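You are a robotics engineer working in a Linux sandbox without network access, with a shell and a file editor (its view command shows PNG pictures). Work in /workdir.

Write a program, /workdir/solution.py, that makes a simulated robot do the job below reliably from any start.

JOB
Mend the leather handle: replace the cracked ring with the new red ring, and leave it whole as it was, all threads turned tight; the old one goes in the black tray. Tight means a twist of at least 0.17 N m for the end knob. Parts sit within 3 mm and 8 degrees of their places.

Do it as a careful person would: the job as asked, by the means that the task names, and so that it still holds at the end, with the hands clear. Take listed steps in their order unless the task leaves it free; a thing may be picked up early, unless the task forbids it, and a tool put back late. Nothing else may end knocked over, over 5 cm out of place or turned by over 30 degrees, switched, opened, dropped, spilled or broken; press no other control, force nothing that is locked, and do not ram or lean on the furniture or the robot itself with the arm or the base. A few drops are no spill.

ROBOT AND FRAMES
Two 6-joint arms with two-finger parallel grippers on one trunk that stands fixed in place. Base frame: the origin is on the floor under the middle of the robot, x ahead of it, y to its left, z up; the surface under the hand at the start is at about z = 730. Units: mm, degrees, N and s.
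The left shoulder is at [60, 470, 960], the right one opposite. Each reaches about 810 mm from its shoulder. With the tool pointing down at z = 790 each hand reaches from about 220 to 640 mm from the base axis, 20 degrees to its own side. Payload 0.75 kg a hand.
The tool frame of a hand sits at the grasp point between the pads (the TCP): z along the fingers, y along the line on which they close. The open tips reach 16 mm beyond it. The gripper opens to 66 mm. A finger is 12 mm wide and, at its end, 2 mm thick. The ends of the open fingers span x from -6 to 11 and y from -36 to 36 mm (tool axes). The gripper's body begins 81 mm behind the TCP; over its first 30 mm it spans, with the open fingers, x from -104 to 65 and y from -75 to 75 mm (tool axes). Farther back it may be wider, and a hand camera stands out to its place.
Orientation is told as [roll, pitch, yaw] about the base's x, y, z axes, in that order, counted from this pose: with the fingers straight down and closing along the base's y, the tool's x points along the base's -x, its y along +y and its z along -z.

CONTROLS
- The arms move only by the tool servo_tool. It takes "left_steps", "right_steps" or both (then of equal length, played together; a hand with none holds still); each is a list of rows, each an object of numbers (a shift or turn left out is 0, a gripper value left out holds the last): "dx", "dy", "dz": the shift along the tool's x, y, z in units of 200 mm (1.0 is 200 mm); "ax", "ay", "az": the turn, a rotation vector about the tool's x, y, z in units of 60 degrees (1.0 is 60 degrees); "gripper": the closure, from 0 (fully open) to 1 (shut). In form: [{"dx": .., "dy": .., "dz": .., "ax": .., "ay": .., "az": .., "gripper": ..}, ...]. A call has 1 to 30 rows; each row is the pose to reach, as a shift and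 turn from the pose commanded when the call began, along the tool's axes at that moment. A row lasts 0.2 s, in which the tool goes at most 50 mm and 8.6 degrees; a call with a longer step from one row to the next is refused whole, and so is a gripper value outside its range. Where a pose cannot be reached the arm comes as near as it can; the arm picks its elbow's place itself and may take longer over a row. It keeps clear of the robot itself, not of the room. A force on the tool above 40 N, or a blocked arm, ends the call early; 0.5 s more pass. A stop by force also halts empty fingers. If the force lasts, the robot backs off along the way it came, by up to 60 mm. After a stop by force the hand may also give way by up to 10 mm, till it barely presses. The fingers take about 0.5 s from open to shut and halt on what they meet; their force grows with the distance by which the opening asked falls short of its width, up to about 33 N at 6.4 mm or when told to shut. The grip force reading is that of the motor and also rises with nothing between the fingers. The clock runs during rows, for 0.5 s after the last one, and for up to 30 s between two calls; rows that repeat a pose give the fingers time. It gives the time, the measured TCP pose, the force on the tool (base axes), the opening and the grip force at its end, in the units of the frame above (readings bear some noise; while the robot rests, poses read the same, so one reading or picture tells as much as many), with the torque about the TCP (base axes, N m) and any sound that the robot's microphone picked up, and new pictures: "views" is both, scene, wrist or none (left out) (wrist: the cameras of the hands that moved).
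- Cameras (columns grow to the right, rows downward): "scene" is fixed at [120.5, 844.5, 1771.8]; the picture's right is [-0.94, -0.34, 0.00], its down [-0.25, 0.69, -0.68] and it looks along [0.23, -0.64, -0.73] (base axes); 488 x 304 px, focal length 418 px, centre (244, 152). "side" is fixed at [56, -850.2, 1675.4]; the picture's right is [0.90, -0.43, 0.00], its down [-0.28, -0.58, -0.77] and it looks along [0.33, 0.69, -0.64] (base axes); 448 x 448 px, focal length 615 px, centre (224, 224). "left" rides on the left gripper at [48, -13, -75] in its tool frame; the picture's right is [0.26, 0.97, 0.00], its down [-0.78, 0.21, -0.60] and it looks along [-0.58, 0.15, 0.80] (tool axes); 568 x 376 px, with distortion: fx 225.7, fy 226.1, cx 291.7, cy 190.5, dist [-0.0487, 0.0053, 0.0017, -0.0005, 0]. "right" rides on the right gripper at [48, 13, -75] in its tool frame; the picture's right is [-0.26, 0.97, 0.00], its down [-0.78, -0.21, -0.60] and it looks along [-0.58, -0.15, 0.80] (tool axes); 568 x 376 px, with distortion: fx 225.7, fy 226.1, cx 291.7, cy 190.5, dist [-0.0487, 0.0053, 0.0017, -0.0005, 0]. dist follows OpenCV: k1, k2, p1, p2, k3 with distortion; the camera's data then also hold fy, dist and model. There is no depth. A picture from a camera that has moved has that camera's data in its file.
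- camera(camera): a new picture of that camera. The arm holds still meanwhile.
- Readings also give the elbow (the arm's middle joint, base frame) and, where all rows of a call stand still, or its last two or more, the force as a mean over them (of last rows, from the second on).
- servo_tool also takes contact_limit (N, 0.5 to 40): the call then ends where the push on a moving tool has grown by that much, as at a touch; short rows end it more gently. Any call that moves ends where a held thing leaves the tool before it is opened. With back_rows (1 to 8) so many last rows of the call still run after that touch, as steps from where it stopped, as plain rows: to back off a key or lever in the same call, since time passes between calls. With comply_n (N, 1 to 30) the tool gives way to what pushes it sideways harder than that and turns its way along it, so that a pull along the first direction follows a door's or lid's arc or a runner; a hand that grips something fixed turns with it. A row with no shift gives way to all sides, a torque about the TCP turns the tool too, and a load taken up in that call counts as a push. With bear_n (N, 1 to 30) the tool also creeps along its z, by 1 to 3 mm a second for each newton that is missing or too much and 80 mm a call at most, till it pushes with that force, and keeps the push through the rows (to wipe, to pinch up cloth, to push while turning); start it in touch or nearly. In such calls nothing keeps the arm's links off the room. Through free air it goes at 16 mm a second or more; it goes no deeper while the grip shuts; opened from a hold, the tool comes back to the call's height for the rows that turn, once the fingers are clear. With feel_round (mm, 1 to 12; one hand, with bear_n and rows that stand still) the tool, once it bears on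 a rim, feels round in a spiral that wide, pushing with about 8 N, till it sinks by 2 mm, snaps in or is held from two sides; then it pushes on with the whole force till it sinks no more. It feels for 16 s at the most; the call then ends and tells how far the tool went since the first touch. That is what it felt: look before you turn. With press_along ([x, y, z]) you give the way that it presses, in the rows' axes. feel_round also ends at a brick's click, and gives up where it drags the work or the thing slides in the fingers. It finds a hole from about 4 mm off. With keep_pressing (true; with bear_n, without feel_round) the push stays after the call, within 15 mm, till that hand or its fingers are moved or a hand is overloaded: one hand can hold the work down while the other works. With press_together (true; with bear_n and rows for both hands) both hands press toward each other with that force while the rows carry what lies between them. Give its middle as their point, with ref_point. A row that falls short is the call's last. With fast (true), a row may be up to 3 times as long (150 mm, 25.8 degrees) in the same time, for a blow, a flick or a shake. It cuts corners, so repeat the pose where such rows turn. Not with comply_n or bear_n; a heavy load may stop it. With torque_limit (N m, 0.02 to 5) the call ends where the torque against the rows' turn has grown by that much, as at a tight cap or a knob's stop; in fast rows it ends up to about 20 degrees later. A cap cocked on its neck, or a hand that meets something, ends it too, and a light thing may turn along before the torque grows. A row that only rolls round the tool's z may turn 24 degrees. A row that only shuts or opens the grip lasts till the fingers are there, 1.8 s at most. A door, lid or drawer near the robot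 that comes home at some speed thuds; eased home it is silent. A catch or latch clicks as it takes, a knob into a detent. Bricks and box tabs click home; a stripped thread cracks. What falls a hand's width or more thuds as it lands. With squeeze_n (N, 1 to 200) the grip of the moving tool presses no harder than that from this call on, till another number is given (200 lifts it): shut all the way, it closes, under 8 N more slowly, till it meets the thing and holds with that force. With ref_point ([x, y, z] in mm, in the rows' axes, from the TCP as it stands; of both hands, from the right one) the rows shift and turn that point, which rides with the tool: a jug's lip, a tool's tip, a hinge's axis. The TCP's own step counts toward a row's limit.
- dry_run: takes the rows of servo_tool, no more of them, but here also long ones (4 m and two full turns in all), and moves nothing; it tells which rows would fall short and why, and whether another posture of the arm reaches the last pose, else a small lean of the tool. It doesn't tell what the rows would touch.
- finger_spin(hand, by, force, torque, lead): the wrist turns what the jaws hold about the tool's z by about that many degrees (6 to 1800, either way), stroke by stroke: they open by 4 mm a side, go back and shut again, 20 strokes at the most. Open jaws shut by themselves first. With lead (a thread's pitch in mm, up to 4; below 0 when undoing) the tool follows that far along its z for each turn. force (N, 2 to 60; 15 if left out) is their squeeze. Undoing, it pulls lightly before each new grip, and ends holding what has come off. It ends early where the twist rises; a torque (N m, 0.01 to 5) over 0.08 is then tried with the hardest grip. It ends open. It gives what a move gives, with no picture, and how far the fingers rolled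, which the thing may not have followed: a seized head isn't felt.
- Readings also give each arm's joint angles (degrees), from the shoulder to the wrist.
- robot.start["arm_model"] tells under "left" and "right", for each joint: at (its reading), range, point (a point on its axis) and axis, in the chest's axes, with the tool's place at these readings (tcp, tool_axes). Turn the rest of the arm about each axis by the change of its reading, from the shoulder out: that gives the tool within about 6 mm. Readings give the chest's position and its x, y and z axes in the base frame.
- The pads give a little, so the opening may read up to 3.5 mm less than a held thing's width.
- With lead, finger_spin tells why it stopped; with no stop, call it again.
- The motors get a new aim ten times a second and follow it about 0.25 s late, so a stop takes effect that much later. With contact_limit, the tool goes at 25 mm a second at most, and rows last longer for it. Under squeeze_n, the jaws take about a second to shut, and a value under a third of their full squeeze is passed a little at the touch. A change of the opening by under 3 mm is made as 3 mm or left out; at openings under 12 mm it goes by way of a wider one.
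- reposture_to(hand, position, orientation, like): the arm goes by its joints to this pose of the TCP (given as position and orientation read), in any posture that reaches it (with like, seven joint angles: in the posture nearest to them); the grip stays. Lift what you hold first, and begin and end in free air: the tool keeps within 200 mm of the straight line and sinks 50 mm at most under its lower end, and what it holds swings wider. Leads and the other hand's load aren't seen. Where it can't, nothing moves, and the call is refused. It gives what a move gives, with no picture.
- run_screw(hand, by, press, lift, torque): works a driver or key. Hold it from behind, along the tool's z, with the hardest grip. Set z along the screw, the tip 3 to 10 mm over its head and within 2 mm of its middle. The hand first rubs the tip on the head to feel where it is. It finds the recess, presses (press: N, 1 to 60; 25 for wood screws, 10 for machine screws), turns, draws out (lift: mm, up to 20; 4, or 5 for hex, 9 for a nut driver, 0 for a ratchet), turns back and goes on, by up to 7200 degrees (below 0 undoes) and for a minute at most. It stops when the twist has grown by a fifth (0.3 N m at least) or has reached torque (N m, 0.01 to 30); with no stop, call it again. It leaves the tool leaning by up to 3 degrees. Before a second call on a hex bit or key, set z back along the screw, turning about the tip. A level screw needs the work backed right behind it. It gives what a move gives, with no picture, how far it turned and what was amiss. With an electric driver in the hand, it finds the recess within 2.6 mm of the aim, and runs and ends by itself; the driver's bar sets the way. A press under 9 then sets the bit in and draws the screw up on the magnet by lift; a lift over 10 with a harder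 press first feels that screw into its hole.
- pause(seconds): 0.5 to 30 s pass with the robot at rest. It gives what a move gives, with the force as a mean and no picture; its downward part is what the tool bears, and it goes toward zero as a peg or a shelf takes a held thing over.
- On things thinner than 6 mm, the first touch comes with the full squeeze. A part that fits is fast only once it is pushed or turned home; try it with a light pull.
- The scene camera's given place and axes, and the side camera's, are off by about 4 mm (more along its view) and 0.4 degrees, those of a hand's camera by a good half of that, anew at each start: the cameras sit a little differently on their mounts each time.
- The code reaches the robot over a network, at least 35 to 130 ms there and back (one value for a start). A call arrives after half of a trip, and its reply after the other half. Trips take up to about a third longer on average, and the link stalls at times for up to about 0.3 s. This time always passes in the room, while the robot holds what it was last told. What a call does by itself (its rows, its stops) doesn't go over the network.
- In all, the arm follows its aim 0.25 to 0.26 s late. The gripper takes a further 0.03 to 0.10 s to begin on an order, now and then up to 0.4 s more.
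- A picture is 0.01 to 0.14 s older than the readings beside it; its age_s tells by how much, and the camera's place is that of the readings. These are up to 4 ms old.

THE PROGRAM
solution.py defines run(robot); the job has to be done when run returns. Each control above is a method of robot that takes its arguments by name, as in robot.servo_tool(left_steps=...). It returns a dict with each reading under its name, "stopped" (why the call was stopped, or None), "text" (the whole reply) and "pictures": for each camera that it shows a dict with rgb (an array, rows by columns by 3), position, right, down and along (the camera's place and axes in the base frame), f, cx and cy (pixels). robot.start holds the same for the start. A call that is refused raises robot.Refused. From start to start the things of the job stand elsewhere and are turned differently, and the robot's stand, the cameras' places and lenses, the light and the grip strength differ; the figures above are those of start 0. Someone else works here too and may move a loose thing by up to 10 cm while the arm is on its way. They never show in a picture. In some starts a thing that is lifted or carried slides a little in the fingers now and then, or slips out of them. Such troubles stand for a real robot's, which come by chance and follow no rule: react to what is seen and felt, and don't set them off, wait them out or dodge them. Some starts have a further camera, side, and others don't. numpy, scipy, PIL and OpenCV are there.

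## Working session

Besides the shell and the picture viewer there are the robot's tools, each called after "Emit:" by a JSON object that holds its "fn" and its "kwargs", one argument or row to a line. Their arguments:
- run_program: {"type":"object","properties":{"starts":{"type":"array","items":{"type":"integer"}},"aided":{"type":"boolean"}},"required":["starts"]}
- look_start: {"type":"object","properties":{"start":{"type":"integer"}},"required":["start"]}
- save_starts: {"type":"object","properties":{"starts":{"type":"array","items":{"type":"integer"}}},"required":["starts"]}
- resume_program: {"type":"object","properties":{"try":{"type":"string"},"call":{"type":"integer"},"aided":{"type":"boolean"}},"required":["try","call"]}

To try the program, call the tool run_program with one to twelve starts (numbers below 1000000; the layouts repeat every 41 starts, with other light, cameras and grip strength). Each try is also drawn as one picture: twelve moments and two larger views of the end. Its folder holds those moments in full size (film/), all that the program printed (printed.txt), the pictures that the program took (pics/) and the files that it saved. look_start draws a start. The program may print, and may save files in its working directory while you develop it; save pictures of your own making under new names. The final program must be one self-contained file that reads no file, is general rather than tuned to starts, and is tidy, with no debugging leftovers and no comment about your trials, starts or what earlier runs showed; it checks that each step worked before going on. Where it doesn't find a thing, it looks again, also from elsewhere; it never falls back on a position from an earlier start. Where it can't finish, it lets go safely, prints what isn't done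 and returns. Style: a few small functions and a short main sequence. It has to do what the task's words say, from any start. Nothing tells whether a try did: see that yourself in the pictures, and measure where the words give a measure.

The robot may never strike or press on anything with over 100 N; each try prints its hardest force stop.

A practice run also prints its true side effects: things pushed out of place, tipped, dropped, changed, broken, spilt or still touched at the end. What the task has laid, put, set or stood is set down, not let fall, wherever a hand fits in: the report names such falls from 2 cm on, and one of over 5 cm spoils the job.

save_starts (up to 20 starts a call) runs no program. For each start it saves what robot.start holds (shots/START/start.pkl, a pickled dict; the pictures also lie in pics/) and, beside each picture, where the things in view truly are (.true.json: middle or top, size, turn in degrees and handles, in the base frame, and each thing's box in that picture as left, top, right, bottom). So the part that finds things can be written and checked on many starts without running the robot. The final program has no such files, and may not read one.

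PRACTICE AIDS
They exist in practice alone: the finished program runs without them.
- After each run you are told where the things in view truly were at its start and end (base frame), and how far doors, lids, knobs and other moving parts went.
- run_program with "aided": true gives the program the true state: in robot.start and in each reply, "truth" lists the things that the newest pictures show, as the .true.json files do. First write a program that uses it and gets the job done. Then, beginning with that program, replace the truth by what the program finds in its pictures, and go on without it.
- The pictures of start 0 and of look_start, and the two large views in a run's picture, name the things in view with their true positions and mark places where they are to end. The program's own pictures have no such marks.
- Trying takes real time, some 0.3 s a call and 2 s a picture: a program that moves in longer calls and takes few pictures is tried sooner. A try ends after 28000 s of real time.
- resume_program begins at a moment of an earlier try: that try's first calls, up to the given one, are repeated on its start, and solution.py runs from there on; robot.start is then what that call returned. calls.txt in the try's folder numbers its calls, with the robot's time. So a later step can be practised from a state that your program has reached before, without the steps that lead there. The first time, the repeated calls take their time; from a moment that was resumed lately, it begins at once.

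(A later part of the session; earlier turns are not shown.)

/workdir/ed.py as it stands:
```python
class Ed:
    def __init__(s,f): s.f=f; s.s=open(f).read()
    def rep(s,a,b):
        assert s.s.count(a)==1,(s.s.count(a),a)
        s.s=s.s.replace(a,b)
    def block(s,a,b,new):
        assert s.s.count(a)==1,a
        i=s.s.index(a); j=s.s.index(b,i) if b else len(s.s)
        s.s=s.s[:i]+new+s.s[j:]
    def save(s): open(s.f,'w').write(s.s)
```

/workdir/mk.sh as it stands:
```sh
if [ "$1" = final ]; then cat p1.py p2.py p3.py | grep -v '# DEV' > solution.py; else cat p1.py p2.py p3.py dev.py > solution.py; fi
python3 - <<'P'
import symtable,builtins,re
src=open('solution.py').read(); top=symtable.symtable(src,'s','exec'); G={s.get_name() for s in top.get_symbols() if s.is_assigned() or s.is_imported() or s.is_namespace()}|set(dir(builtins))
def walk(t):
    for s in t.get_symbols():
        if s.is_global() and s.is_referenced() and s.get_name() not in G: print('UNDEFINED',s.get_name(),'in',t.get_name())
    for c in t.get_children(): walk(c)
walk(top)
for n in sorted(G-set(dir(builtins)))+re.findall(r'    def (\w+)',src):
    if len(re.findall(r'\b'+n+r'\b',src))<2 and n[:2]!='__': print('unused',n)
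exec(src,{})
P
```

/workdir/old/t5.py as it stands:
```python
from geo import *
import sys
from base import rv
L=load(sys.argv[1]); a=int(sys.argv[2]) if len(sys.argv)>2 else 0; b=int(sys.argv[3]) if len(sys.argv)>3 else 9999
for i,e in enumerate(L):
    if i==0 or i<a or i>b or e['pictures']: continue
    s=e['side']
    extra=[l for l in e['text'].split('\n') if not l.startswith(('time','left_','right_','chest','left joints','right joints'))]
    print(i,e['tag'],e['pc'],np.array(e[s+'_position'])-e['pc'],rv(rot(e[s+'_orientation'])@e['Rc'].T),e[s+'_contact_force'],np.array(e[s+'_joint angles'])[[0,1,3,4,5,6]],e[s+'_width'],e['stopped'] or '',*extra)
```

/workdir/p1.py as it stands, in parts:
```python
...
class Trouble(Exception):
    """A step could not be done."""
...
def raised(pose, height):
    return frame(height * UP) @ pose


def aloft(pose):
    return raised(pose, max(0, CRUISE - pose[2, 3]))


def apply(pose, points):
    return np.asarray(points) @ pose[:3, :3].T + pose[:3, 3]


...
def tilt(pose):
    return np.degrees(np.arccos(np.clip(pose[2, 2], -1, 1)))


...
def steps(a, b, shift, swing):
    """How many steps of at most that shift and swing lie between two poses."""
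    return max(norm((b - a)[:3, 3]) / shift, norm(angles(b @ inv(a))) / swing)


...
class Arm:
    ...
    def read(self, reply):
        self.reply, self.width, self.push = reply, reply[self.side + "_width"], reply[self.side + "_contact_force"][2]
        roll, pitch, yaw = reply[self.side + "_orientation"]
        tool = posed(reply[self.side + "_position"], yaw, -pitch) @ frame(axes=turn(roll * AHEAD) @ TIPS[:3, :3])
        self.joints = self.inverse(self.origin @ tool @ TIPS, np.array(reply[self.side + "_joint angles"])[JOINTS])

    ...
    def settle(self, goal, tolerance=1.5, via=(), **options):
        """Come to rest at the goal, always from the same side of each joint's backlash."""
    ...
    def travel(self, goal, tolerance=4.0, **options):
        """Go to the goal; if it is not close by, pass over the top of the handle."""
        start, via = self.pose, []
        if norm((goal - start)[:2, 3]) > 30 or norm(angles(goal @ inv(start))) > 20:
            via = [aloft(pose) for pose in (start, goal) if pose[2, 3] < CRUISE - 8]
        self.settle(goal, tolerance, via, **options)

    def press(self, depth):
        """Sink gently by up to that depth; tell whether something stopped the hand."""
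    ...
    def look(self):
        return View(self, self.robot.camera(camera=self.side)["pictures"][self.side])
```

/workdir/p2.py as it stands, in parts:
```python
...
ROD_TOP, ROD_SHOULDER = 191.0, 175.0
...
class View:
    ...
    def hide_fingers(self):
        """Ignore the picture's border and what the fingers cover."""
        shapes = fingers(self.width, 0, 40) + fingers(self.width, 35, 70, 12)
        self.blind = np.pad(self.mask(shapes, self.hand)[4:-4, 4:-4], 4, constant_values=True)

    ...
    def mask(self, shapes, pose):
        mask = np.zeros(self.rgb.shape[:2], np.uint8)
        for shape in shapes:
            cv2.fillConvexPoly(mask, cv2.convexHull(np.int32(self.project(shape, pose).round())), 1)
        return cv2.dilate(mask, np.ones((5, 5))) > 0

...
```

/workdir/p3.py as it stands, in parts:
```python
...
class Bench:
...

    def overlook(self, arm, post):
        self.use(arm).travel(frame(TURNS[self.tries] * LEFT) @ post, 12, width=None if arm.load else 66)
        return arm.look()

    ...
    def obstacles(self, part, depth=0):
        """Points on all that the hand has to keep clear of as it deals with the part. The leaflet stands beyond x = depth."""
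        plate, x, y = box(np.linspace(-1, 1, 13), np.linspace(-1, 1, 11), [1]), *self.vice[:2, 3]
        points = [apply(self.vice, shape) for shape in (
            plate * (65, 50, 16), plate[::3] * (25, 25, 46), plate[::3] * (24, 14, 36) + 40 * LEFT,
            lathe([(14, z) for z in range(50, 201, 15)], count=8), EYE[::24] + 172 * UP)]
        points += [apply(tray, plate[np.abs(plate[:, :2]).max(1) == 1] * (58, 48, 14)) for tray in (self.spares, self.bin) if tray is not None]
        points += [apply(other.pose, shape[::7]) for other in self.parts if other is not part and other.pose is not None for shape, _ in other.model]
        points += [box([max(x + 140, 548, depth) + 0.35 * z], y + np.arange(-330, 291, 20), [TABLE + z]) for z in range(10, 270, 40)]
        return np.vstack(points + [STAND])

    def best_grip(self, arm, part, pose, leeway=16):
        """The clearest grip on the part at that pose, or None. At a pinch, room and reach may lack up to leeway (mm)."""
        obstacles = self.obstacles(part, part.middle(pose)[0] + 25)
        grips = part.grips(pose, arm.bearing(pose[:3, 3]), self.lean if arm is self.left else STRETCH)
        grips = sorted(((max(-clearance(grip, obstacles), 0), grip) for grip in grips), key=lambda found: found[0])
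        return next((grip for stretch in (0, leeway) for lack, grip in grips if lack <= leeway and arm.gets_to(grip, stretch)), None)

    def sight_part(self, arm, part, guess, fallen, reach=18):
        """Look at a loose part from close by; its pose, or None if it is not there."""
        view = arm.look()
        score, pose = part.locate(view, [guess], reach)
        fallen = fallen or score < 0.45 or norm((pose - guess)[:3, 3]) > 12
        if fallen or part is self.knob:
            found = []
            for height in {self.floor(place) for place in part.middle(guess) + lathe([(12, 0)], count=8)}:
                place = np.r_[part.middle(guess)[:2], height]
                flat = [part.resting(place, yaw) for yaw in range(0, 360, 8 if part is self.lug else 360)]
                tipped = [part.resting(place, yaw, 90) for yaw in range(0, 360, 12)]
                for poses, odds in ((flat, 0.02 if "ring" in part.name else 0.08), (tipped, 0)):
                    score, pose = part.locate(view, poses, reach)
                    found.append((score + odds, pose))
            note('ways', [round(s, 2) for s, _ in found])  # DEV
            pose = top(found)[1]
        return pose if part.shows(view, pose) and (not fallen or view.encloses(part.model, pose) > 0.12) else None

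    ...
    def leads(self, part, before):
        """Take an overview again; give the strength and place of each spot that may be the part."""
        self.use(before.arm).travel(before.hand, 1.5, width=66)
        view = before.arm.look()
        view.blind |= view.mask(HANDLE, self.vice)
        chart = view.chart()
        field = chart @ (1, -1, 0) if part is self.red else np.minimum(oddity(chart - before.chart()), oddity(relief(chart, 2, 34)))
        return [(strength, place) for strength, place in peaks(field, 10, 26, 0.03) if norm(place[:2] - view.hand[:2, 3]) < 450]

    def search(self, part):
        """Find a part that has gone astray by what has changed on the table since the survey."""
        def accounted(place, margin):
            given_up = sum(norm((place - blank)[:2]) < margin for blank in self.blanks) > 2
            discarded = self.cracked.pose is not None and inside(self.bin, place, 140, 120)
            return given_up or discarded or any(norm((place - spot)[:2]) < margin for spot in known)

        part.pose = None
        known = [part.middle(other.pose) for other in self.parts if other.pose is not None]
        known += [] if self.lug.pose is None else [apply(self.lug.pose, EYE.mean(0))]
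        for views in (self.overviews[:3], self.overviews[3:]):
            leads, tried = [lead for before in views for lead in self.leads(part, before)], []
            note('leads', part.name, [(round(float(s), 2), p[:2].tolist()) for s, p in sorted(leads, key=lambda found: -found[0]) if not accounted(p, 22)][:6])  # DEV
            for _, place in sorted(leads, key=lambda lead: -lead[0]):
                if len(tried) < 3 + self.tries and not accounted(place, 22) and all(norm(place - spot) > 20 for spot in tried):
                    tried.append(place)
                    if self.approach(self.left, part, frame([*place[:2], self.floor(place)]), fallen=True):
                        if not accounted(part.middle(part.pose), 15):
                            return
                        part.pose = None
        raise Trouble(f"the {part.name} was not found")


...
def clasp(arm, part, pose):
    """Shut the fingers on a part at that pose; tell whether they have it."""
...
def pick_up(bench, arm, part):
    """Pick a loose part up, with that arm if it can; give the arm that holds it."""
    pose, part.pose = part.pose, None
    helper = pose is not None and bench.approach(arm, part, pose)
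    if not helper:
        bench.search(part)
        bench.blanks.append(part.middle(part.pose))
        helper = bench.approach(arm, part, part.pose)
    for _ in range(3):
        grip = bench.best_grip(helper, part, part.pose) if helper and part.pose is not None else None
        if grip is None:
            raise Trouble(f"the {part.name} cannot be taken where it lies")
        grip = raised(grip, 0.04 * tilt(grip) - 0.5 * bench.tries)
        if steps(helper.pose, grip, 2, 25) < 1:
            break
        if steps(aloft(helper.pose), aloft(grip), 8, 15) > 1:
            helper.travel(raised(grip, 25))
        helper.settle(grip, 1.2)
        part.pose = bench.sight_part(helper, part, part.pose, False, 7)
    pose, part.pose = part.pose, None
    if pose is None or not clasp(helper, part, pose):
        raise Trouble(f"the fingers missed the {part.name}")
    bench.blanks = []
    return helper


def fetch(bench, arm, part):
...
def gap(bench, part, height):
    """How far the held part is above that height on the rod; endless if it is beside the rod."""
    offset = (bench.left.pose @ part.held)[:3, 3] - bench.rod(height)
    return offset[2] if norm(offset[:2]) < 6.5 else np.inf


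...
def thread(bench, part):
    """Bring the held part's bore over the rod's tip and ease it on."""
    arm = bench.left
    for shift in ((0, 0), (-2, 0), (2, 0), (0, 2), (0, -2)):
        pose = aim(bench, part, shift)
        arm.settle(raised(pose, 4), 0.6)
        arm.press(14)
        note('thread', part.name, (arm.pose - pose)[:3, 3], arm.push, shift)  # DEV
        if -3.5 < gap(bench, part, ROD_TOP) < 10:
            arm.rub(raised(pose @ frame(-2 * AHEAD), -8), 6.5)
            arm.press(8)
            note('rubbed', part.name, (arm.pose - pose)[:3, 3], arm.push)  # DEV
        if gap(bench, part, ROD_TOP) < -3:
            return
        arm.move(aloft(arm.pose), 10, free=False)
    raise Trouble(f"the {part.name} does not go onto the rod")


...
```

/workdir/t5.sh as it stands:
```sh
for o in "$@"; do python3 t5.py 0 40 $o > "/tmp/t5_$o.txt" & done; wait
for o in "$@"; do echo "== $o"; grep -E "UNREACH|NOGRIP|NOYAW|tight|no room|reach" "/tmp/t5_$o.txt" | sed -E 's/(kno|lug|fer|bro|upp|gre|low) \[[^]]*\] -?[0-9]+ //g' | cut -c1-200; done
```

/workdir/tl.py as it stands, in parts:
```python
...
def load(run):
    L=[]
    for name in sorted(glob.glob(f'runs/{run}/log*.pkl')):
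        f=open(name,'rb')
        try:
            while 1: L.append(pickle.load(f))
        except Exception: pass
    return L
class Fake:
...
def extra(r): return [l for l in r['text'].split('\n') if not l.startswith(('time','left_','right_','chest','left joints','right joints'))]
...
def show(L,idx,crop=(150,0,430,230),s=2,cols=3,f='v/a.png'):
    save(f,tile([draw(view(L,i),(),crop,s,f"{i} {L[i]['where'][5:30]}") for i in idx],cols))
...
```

```bash
cd /workdir && cat > e.py <<'E'
from ed import Ed
e=Ed('p3.py')
e.block('''    for _ in range(3):
        grip = bench.best_grip(helper''','''    bench.blanks = []
    return helper''','''    for _ in range(3):
        grip = bench.best_grip(helper, part, part.pose) if helper else None
        if grip is None:
            raise Trouble(f"the {part.name} cannot be taken where it lies")
        grip = raised(grip, 0.04 * tilt(grip) - 0.6 * bench.tries - (part is bench.lug))
        if steps(helper.pose, grip, 2, 25) < 1:
            break
        if steps(aloft(helper.pose), aloft(grip), 8, 15) > 1:
            helper.travel(raised(grip, 25))
        helper.settle(grip, 1.2)
        pose = bench.sight_part(helper, part, part.pose, False, 7)
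        if pose is None:  # it may be too dark between the fingers; their opening will tell
            break
        part.pose = pose
    pose, part.pose = part.pose, None
    if not clasp(helper, part, pose):
        raise Trouble(f"the fingers missed the {part.name}")
''')
e.rep('''    arm = bench.left
    for shift in ((0, 0)''','''    arm, depth = bench.left, 3.5 if part is bench.knob else 6.5
    for shift in ((0, 0)''')
e.rep("        arm.press(14)\n","        arm.press(depth + 10)\n")
e.rep("if -3.5 < gap(bench, part, ROD_TOP) < 10:","if -depth < gap(bench, part, ROD_TOP) < 10:")
e.save()
E
python3 e.py; cat > e.py <<'E'
from tl import *
L=load('023_start87')
for i in range(452,463):
    t=[x for x in L[i].get('truth',[]) if x['name']=='brown ring' and abs(x['centre'][2]-801)>3]
    print(i,L[i]['where'][:40],[(x['centre'],x['tilt']) for x in t],extra(L[i]) if 'left_position' in L[i] else '')
L=load('023_start74')
for i in range(210,218):
    t=[x for x in L[i].get('truth',[]) if x['name']=='cream ring' and x['centre'][2]<790]
    print(i,L[i]['where'][:40],[(x['centre'],x['tilt']) for x in t])
E
python3 e.py | cut -c1-170; grep -h "inspect" runs/023_start87/notes.txt runs/023_start84/notes.txt | sed -E 's/, \[[^]]*\]\)/)/g' | cut -c1-150; grep -h "\] thread" runs/023_start87/notes.txt runs/023_start84/notes.txt | cut -c1-70
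```

```text
452 send<play<move<press<seat<put_on<attempt [([432.0, 7.0, 928.0], 1)] ["stopped in row 5 (left hand): the force on the tool changed by as much as was asked; the command
453 relax<send<play<move<press<seat<put_on<a [([433.0, 6.0, 928.0], 2)] []
454 send<play<move<let_go<attempt [([433.0, 6.0, 955.0], 2)] []
455 look<let_go<attempt [([433.0, 6.0, 955.0], 2)] 
456 send<play<settle<travel<set_down<park<le [([477.0, 153.0, 757.0], 4)] []
457 send<play<move<press<set_down<park<let_g [([477.0, 150.0, 738.0], 4)] []
458 send<grip<set_down<park<let_go<attempt [([477.0, 150.0, 737.0], 0)] []
459 send<play<settle<set_down<park<let_go<at [([403.0, 131.0, 737.0], 0)] []
460 look<sight_part<set_down<park<let_go<att [([398.0, 130.0, 737.0], 0)] 
461 send<play<settle<travel<face_handle<sigh [([380.0, 125.0, 737.0], 0)] []
462 look<face_handle<sight_vice<attempt [([380.0, 125.0, 737.0], 0)] 
210 look<leads<search<pick_up<retrieve<take_ [([508.0, 314.0, 737.0], 0)]
211 send<play<settle<travel<approach<search< [([508.0, 314.0, 737.0], 0)]
212 look<sight_part<approach<search<pick_up< [([508.0, 314.0, 737.0], 0)]
213 send<play<settle<travel<approach<pick_up [([508.0, 314.0, 737.0], 0)]
214 look<sight_part<approach<pick_up<retriev [([508.0, 314.0, 737.0], 0)]
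215 send<play<settle<travel<pick_up<retrieve [([508.0, 314.0, 737.0], 0)]
216 send<play<settle<pick_up<retrieve<take_o [([508.0, 314.0, 737.0], 0)]
217 look<sight_part<pick_up<retrieve<take_of [([508.0, 314.0, 737.0], 0)]
[346] inspect red ring [-4.4  0.  -6. ] (0.75, [-1.5, -0.7, -0.5]) (0.9, [0.9, 0.3, -5.2]) (0.9, [0.6, 0.2, -4.8])
[368] inspect lower cream ring [-3.9  0.  -4.8] (0.82, [1.1, -0.4, -0.5]) (0.85, [2.5, -0.0, -2.8]) (0.86, [2.9, 0.1, -3.4])
[391] inspect green ring [-3.6 -0.  -4. ] (0.78, [0.6, -0.8, -0.3]) (0.91, [2.4, 0.3, -3.9]) (0.91, [2.3, 0.3, -3.8])
[417] inspect upper cream ring [-5.3  0.1 -3. ] (0.67, [0.9, -0.6, -0.4]) (0.86, [3.0, -0.2, -3.8]) (0.87, [3.8, 0.0, -4.8])
[438] inspect brown ring [-4.3  0.1 -3.2] (0.58, [1.4, -1.2, -0.2]) (0.89, [4.7, 0.7, -5.9]) (0.9, [4.7, 0.6, -5.9])
[455] inspect brown ring [ 0.5  0.7 -9. ] (0.87, [0.0, -0.4, -0.2]) (0.87, [0.6, -0.4, -1.4]) (0.89, [-1.2, -0.5, 1.3])
[490] inspect brown ring [-3.4 -0.  -3.3] (0.8, [0.6, -0.8, -0.4]) (0.9, [2.8, 0.6, -4.5]) (0.9, [3.1, 0.6, -4.7])
[509] inspect ferrule [-3.7 -0.  -2.1] (0.44, [0.3, -0.4, -0.5]) (0.46, [0.7, -0.2, -1.3]) (0.49, [1.0, -0.1, -1.8])
[587] inspect lug [-3.7 -0.  -0.6] (0.42, [3.0, -0.7, -0.3]) (0.45, [3.9, -0.3, -2.4]) (0.41, [11.1, -0.1, -5.8])
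[612] inspect knob [-4.   0.1 -3.2] (0.85, [0.0, 0.4, 0.0]) (0.86, [-0.0, 0.4, 0.2]) (0.85, [0.7, 0.2, 0.1])
[298] inspect red ring [-4.3 -0.  -5.9] (0.81, [1.2, -0.9, -0.4]) (0.91, [3.6, -0.1, -4.6]) (0.92, [3.8, -0.1, -4.9])
[319] inspect lower cream ring [-1.8  0.  -4.8] (0.73, [0.2, -0.6, -0.2]) (0.83, [1.8, 0.3, -3.1]) (0.82, [2.0, 0.0, -2.7])
[375] inspect green ring [-3.4 -0.  -4.7] (0.87, [0.7, -0.6, -0.3]) (0.92, [2.5, -0.0, -3.6]) (0.93, [2.5, -0.1, -3.6])
[399] inspect upper cream ring [-4.2 -0.  -3.9] (0.49, [0.9, -0.4, -0.2]) (0.82, [4.8, 0.5, -6.9]) (0.8, [5.0, 0.7, -7.0])
[421] inspect brown ring [-2.7  0.  -3.9] (0.85, [0.3, -0.8, -0.3]) (0.9, [2.5, -0.1, -4.1]) (0.91, [2.8, -0.2, -4.5])
[447] inspect ferrule [-1.8  0.  -2.1] (0.63, [0.9, -0.3, -0.5]) (0.7, [2.6, -0.0, -3.3]) (0.72, [2.4, -0.1, -2.9])
[521] inspect lug [-1.4  0.  -0.4] (0.71, [1.7, -0.8, -0.2]) (0.71, [4.5, 0.1, -4.9]) (0.87, [5.3, 0.7, -6.5])
[555] inspect knob [-3.2  0.1 -4.6] (0.91, [0.3, -0.5, -0.3]) (0.93, [1.1, -0.0, -2.1]) (0.92, [1.7, 0.0, -1.5])
[353] thread red ring [ 0.5 -0.5 -3.5] 5.3 (0, 0)
[375] thread lower cream ring [ 0.1 -0.4 -5.2] 0.8 (0, 0)
[400] thread green ring [ 1.8 -0.5 -7. ] 1.8 (0, 0)
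[422] thread upper cream ring [ 0.8 -0.6 -6.8] 1.4 (0, 0)
[443] thread brown ring [-0.  -1.5 -4.3] 4.3 (0, 0)
[497] thread brown ring [-0.3 -0.3 -7.7] 0.9 (0, 0)
[516] thread ferrule [  0.5  -0.3 -10.2] 0.7 (0, 0)
[596] thread lug [-0.6  0.2 -8.3] 0.3 (0, 0)
[624] thread knob [ 1.1 -0.8 -5.9] 0.4 (0, 0)
[305] thread red ring [-0.2 -0.2 -8.2] 1.8 (0, 0)
[329] thread lower cream ring [-0.2  0.  -2.8] 0.4 (0, 0)
[384] thread green ring [-0.4 -0.6 -8.1] 2.0 (0, 0)
[406] thread upper cream ring [ 1.  -1.2 -9.4] 1.5 (0, 0)
[431] thread brown ring [ 0.6 -0.2 -0.6] -0.8 (0, 0)
[457] thread ferrule [ 0.7 -2.6  0.6] -0.2 (0, 0)
[531] thread lug [ 0.9 -2.9  2.4] -0.9 (0, 0)
[567] thread knob [-0.4  0.1 -5.1] -1.7 (0, 0)
```

```bash
cd /workdir && cat > e.py <<'E'
from tl import *
L=load('023_start74')
print({k:v[:3,3] for k,v in L[214]['poses'].items()})
print([(x['name'],x['centre']) for x in L[214]['truth'] if 'centre' in x and x['centre'][2]<790])
idx=[i for i in range(211,245) if L[i]['call']=='camera' and 'sight_part' in L[i]['where']][:6]
show(L,idx,crop=(170,20,410,220),s=2,cols=3)
E
rm -f v/a.png; python3 e.py;  grep -A16 "cannot be taken" runs/023_start74/notes.txt | cut -c1-170
```

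```text
{'knob': array([527.3, 402.8, 729. ]), 'lug': array([472.8, 415.6, 730.2]), 'ferrule': array([590.7, 400.2, 730.1]), 'brown ring': array([532.4, 341.4, 730.2]), 'upper cream ring': array([513.1, 324.3, 730. ]), 'red ring': array([530., 522., 734.])}
[('red ring', [528.0, 507.0, 741.0]), ('cream ring', [508.0, 314.0, 737.0]), ('brown ring', [528.0, 332.0, 737.0]), ('ferrule', [585.0, 391.0, 735.0]), ('strap lug', [479.0, 401.0, 734.0]), ('end knob', [523.0, 392.0, 741.0]), ('spares tray', [528.0, 507.0, 737.0]), ('black tray', [553.0, -88.0, 737.0])]
[217] TROUBLE the upper cream ring cannot be taken where it lies
[219] sight vice 0.9 0.9 False [-0.  0.  0.] [ 0.  0. -0.]
[219] STEP take_off ['upper cream ring'] 461.5
[223] clasp upper cream ring 11.9 [-2.3  0.8 -4.6]
[226] clasp upper cream ring 11.9 [ 0.3 -0.2 -3.9]
[234] leads upper cream ring [(0.16, [508.0, 334.0]), (0.1, [574.0, 202.0]), (0.1, [556.0, 168.0]), (0.1, [506.0, 320.0]), (0.1, [286.0, 142.0]), (0.08, [552.0, 236.0])]
[236] ways [0.78, 0.57]
[236] upper cream ring shows 0.75 0.55 [0.07, 0.14] [513.1 324.2 730. ] 0
[239] upper cream ring shows 0.7 0.48 [0.06, 0.1] [513.2 323.7 730. ] 0
[241] upper cream ring shows 0.65 0.42 [0.04, 0.1] [511.8 323.1 730. ] 0
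[243] upper cream ring shows 0.69 0.56 [0.03, 0.06] [512.2 323.2 730. ] 0
[244] clasp upper cream ring 24.4 [-0.4 -1.1 -2. ]
[249] down upper cream ring [ 2.5 -1.9  0.2] 1.9
[252] upper cream ring shows 0.64 0.4 [0.06, 0.14] [470.7 355.1 730.1] 0
[252] STEP take_off ['green ring'] 518.2
[258] clasp green ring 24.4 [-0.4  0.9 -3.4]
[264] down green ring [ 6.8 -0.7  0.1] 1.2
```

View /workdir/v/a.png

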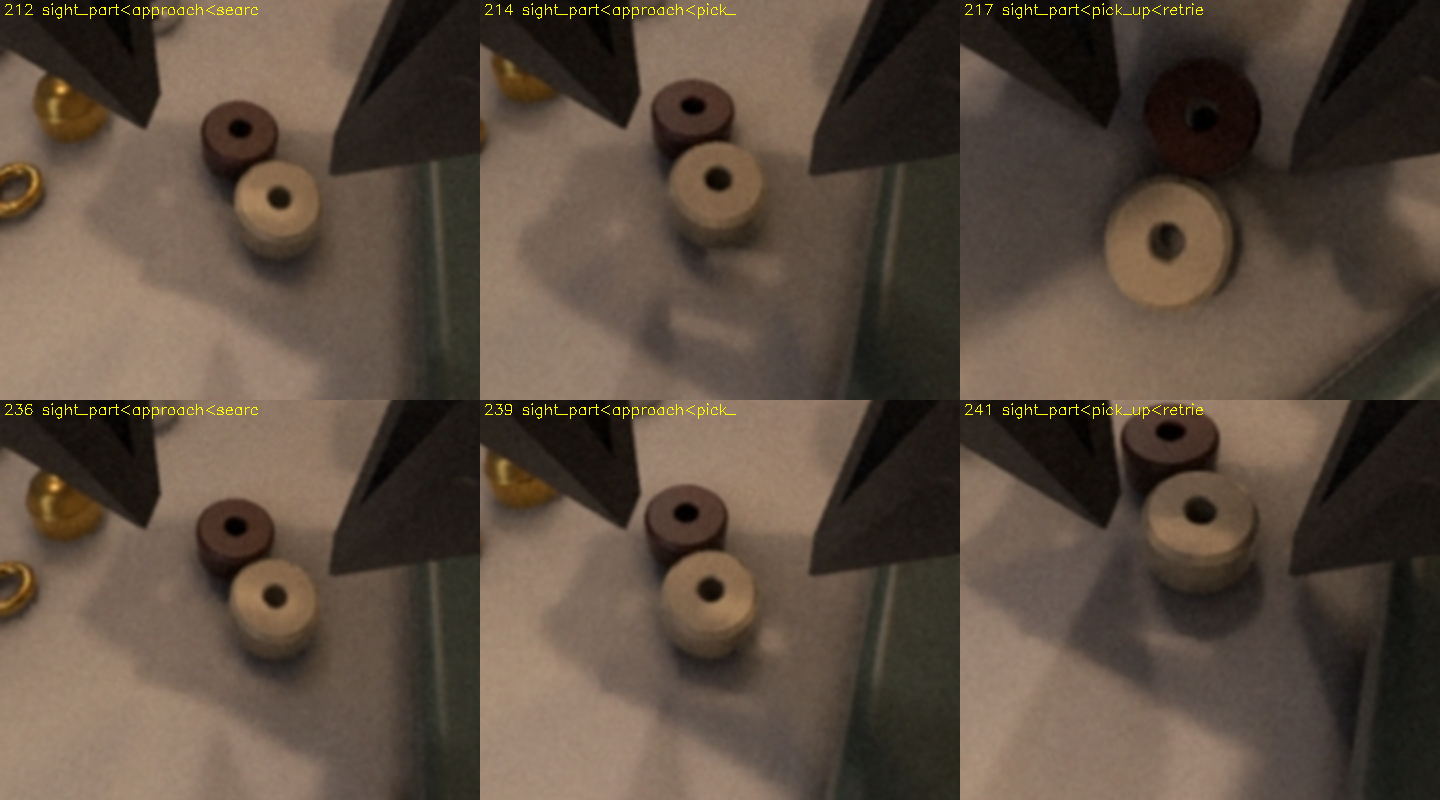

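```bash
cd /workdir && cat > e.py <<'E'
from ed import Ed
e=Ed('p3.py')
e.rep("grip = bench.best_grip(helper, part, part.pose) if helper else None","grip = bench.best_grip(helper, part, part.pose) if helper and part.pose is not None else None")
e.rep('''        pose = bench.sight_part(helper, part, part.pose, False, 7)
        if pose is None:  # it may be too dark between the fingers; their opening will tell
            break
        part.pose = pose
''','''        part.pose = bench.sight_part(helper, part, part.pose, False, 7)
''')
e.rep("    if not clasp(helper, part, pose):","    if pose is None or not clasp(helper, part, pose):")
e.rep('''    def sight_part(self, arm, part, guess, fallen, reach=18):
        """Look at a loose part from close by; its pose, or None if it is not there."""
        view = arm.look()
''','''    def look_for(self, arm, part):
        """A picture in which the other loose parts are ignored."""
        view = arm.look()
        view.blind |= view.mask([apply(other.pose, other.body) for other in self.others(part)], np.eye(4))
        return view

    def sight_part(self, arm, part, guess, fallen, reach=18):
        """Look at a loose part from close by; its pose, or None if it is not there."""
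        view = self.look_for(arm, part)
''')
e.rep("        view = before.arm.look()\n","        view = self.look_for(before.arm, part)\n")
e.rep("for other in self.parts if other is not part and other.pose is not None for shape","for other in self.others(part) for shape")
e.rep("for other in self.parts if other.pose is not None]","for other in self.others(part)]")
e.rep('''    def overlook(self, arm, post):''','''    def others(self, part):
        return [other for other in self.parts if other is not part and other.pose is not None]

    def overlook(self, arm, post):''')
e.save()
E
python3 e.py; cat > t21.py <<'E'
# replay leads with/without masks
from tl import *
import tl; tl.note=lambda *a:None
for d in sorted(glob.glob(f'runs/{sys.argv[1]}*')):
    if 'leads' not in open(d+'/notes.txt').read(): continue
    L=load(d[5:]); b=Bench(Fake(L))
    O=[i for i,e in enumerate(L) if e['call']=='camera' and 'overlook' in e['where'] and 'survey' in e['where'] and e['side']=='left'][-3:]
    I=[i for i,e in enumerate(L) if e['call']=='camera' and 'leads' in e['where'] and e['side']=='left']
    for k in range(0,len(I)-2,3):
        out=[]
        for masked in (0,1):
            leads=[]
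            for i,o in zip(I[k:k+3],O):
                e=L[i]; v=view(L,i); w=view(L,o); w.arm=v.arm; w.hide_fingers(); v.arm.look=lambda:v; v.arm.travel=lambda *a,**k:None; b.use=lambda a:a; b.vice=e['vice']
                for p in b.parts: p.pose=e['poses'].get(p.name) if masked else None
                part=next(p for p in b.parts if p.name==e['part']['name']); leads+=b.leads(part,w)
            K=[p[:2,3] for p in e['poses'].values()]
            out.append([(round(float(s),2),int(p[0]),int(p[1])) for s,p in sorted(leads,key=lambda x:-x[0]) if all(norm(p[:2]-q)>22 for q in K)][:3])
        print(d[9:],i,part.name[:7],*out)
E
python3 t21.py '02[23]' | sed 's/, / /g'
```

```text
start18 215 cracked [(0.59 342 -44) (0.57 342 -38) (0.17 438 68)] [(0.59 342 -44) (0.57 342 -38) (0.17 438 68)]
start23 293 green r [(0.66 512 450) (0.62 512 448) (0.19 454 432)] [(0.65 512 450) (0.62 512 448) (0.13 392 200)]
start24 332 upper c [(0.21 484 458) (0.17 436 302) (0.11 480 460)] [(0.34 438 308) (0.21 484 458) (0.11 480 460)]
start25 348 brown r [(0.79 508 206) (0.65 508 204) (0.61 508 206)] [(0.79 508 206) (0.65 508 204) (0.61 508 206)]
start27 258 lower c [(0.16 260 270) (0.16 258 272) (0.11 442 110)] [(0.16 260 270) (0.16 258 272) (0.11 442 110)]
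start27 351 ferrule [(0.29 362 326) (0.19 364 322) (0.15 360 318)] [(0.3 362 326) (0.19 364 322) (0.16 360 318)]
start29 251 lower c [(0.2 384 402) (0.19 436 528) (0.16 442 532)] [(0.24 384 400) (0.19 436 528) (0.16 442 532)]
start36 211 cracked [(0.52 330 110) (0.44 330 104) (0.13 392 254)] [(0.52 330 110) (0.44 330 104) (0.09 464 62)]
start39 372 lug [(0.73 456 226) (0.5 456 226) (0.39 468 214)] [(0.73 456 226) (0.5 456 226) (0.39 468 214)]
start74 210 upper c [(0.18 508 336) (0.13 556 168) (0.11 490 396)] [(0.27 512 324) (0.26 498 408) (0.19 508 336)]
start74 234 upper c [(0.16 508 334) (0.1 490 396) (0.1 574 202)] [(0.26 512 324) (0.26 498 408) (0.19 508 334)]
start74 464 ferrule [(0.27 592 408) (0.22 586 410) (0.12 490 396)] [(0.27 592 408) (0.22 586 410) (0.13 572 -54)]
start84 364 green r [(0.66 474 234) (0.54 482 236) (0.09 574 306)] [(0.67 474 234) (0.52 482 236) (0.17 468 304)]
start84 487 lug [(0.53 556 324) (0.35 566 314) (0.1 542 324)] [(0.53 556 324) (0.35 566 314) (0.12 468 304)]
start84 511 lug [(0.53 562 322) (0.31 570 312) (0.12 582 304)] [(0.53 562 322) (0.31 570 312) (0.17 468 304)]
start85 371 lug [(0.42 448 448) (0.36 454 448) (0.27 464 434)] [(0.42 448 448) (0.36 454 448) (0.27 464 434)]
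start86 392 knob [(0.6 380 344) (0.58 382 344) (0.56 382 344)] [(0.6 380 344) (0.58 382 344) (0.56 382 344)]
start87 274 green r [(0.83 370 130) (0.76 372 132) (0.63 370 132)] [(0.82 370 130) (0.76 372 132) (0.63 370 132)]
start87 478 brown r [(0.83 388 132) (0.78 384 132) (0.71 382 134)] [(0.82 388 132) (0.78 384 132) (0.71 382 134)]
start87 546 lug [(0.74 494 276) (0.48 498 274) (0.44 500 274)] [(0.74 494 276) (0.48 498 274) (0.44 500 274)]
start87 577 lug [(0.76 504 234) (0.59 508 232) (0.42 510 230)] [(0.76 504 234) (0.59 508 232) (0.41 510 230)]
start92 386 ferrule [(0.26 296 204) (0.22 296 198) (0.14 306 206)] [(0.26 296 204) (0.22 296 198) (0.14 306 206)]
```

```bash
cd /workdir && sed -i 's/view.mask(\[apply(other.pose, other.body) for other in self.others(part)\], np.eye(4))/view.mask([apply(other.pose, shape) for other in self.others(part) for shape, _ in other.model], frame())/' p3.py && python3 t21.py 023_start74 | sed 's/, / /g' && bash mk.sh && bash t5.sh "0 0"; rm -f runs/019_*/log*.pkl runs/020_start{7,33}/log*.pkl
```

```text
start74 210 upper c [(0.18 508 336) (0.13 556 168) (0.11 490 396)] [(0.27 512 324) (0.19 508 336) (0.16 510 330)]
start74 234 upper c [(0.16 508 334) (0.1 490 396) (0.1 574 202)] [(0.26 512 324) (0.19 508 334) (0.17 508 328)]
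start74 464 ferrule [(0.27 592 408) (0.22 586 410) (0.12 490 396)] [(0.27 592 408) (0.22 586 410) (0.13 572 -54)]
UNDEFINED scored in top
unused say
unused things
== 0 0
```

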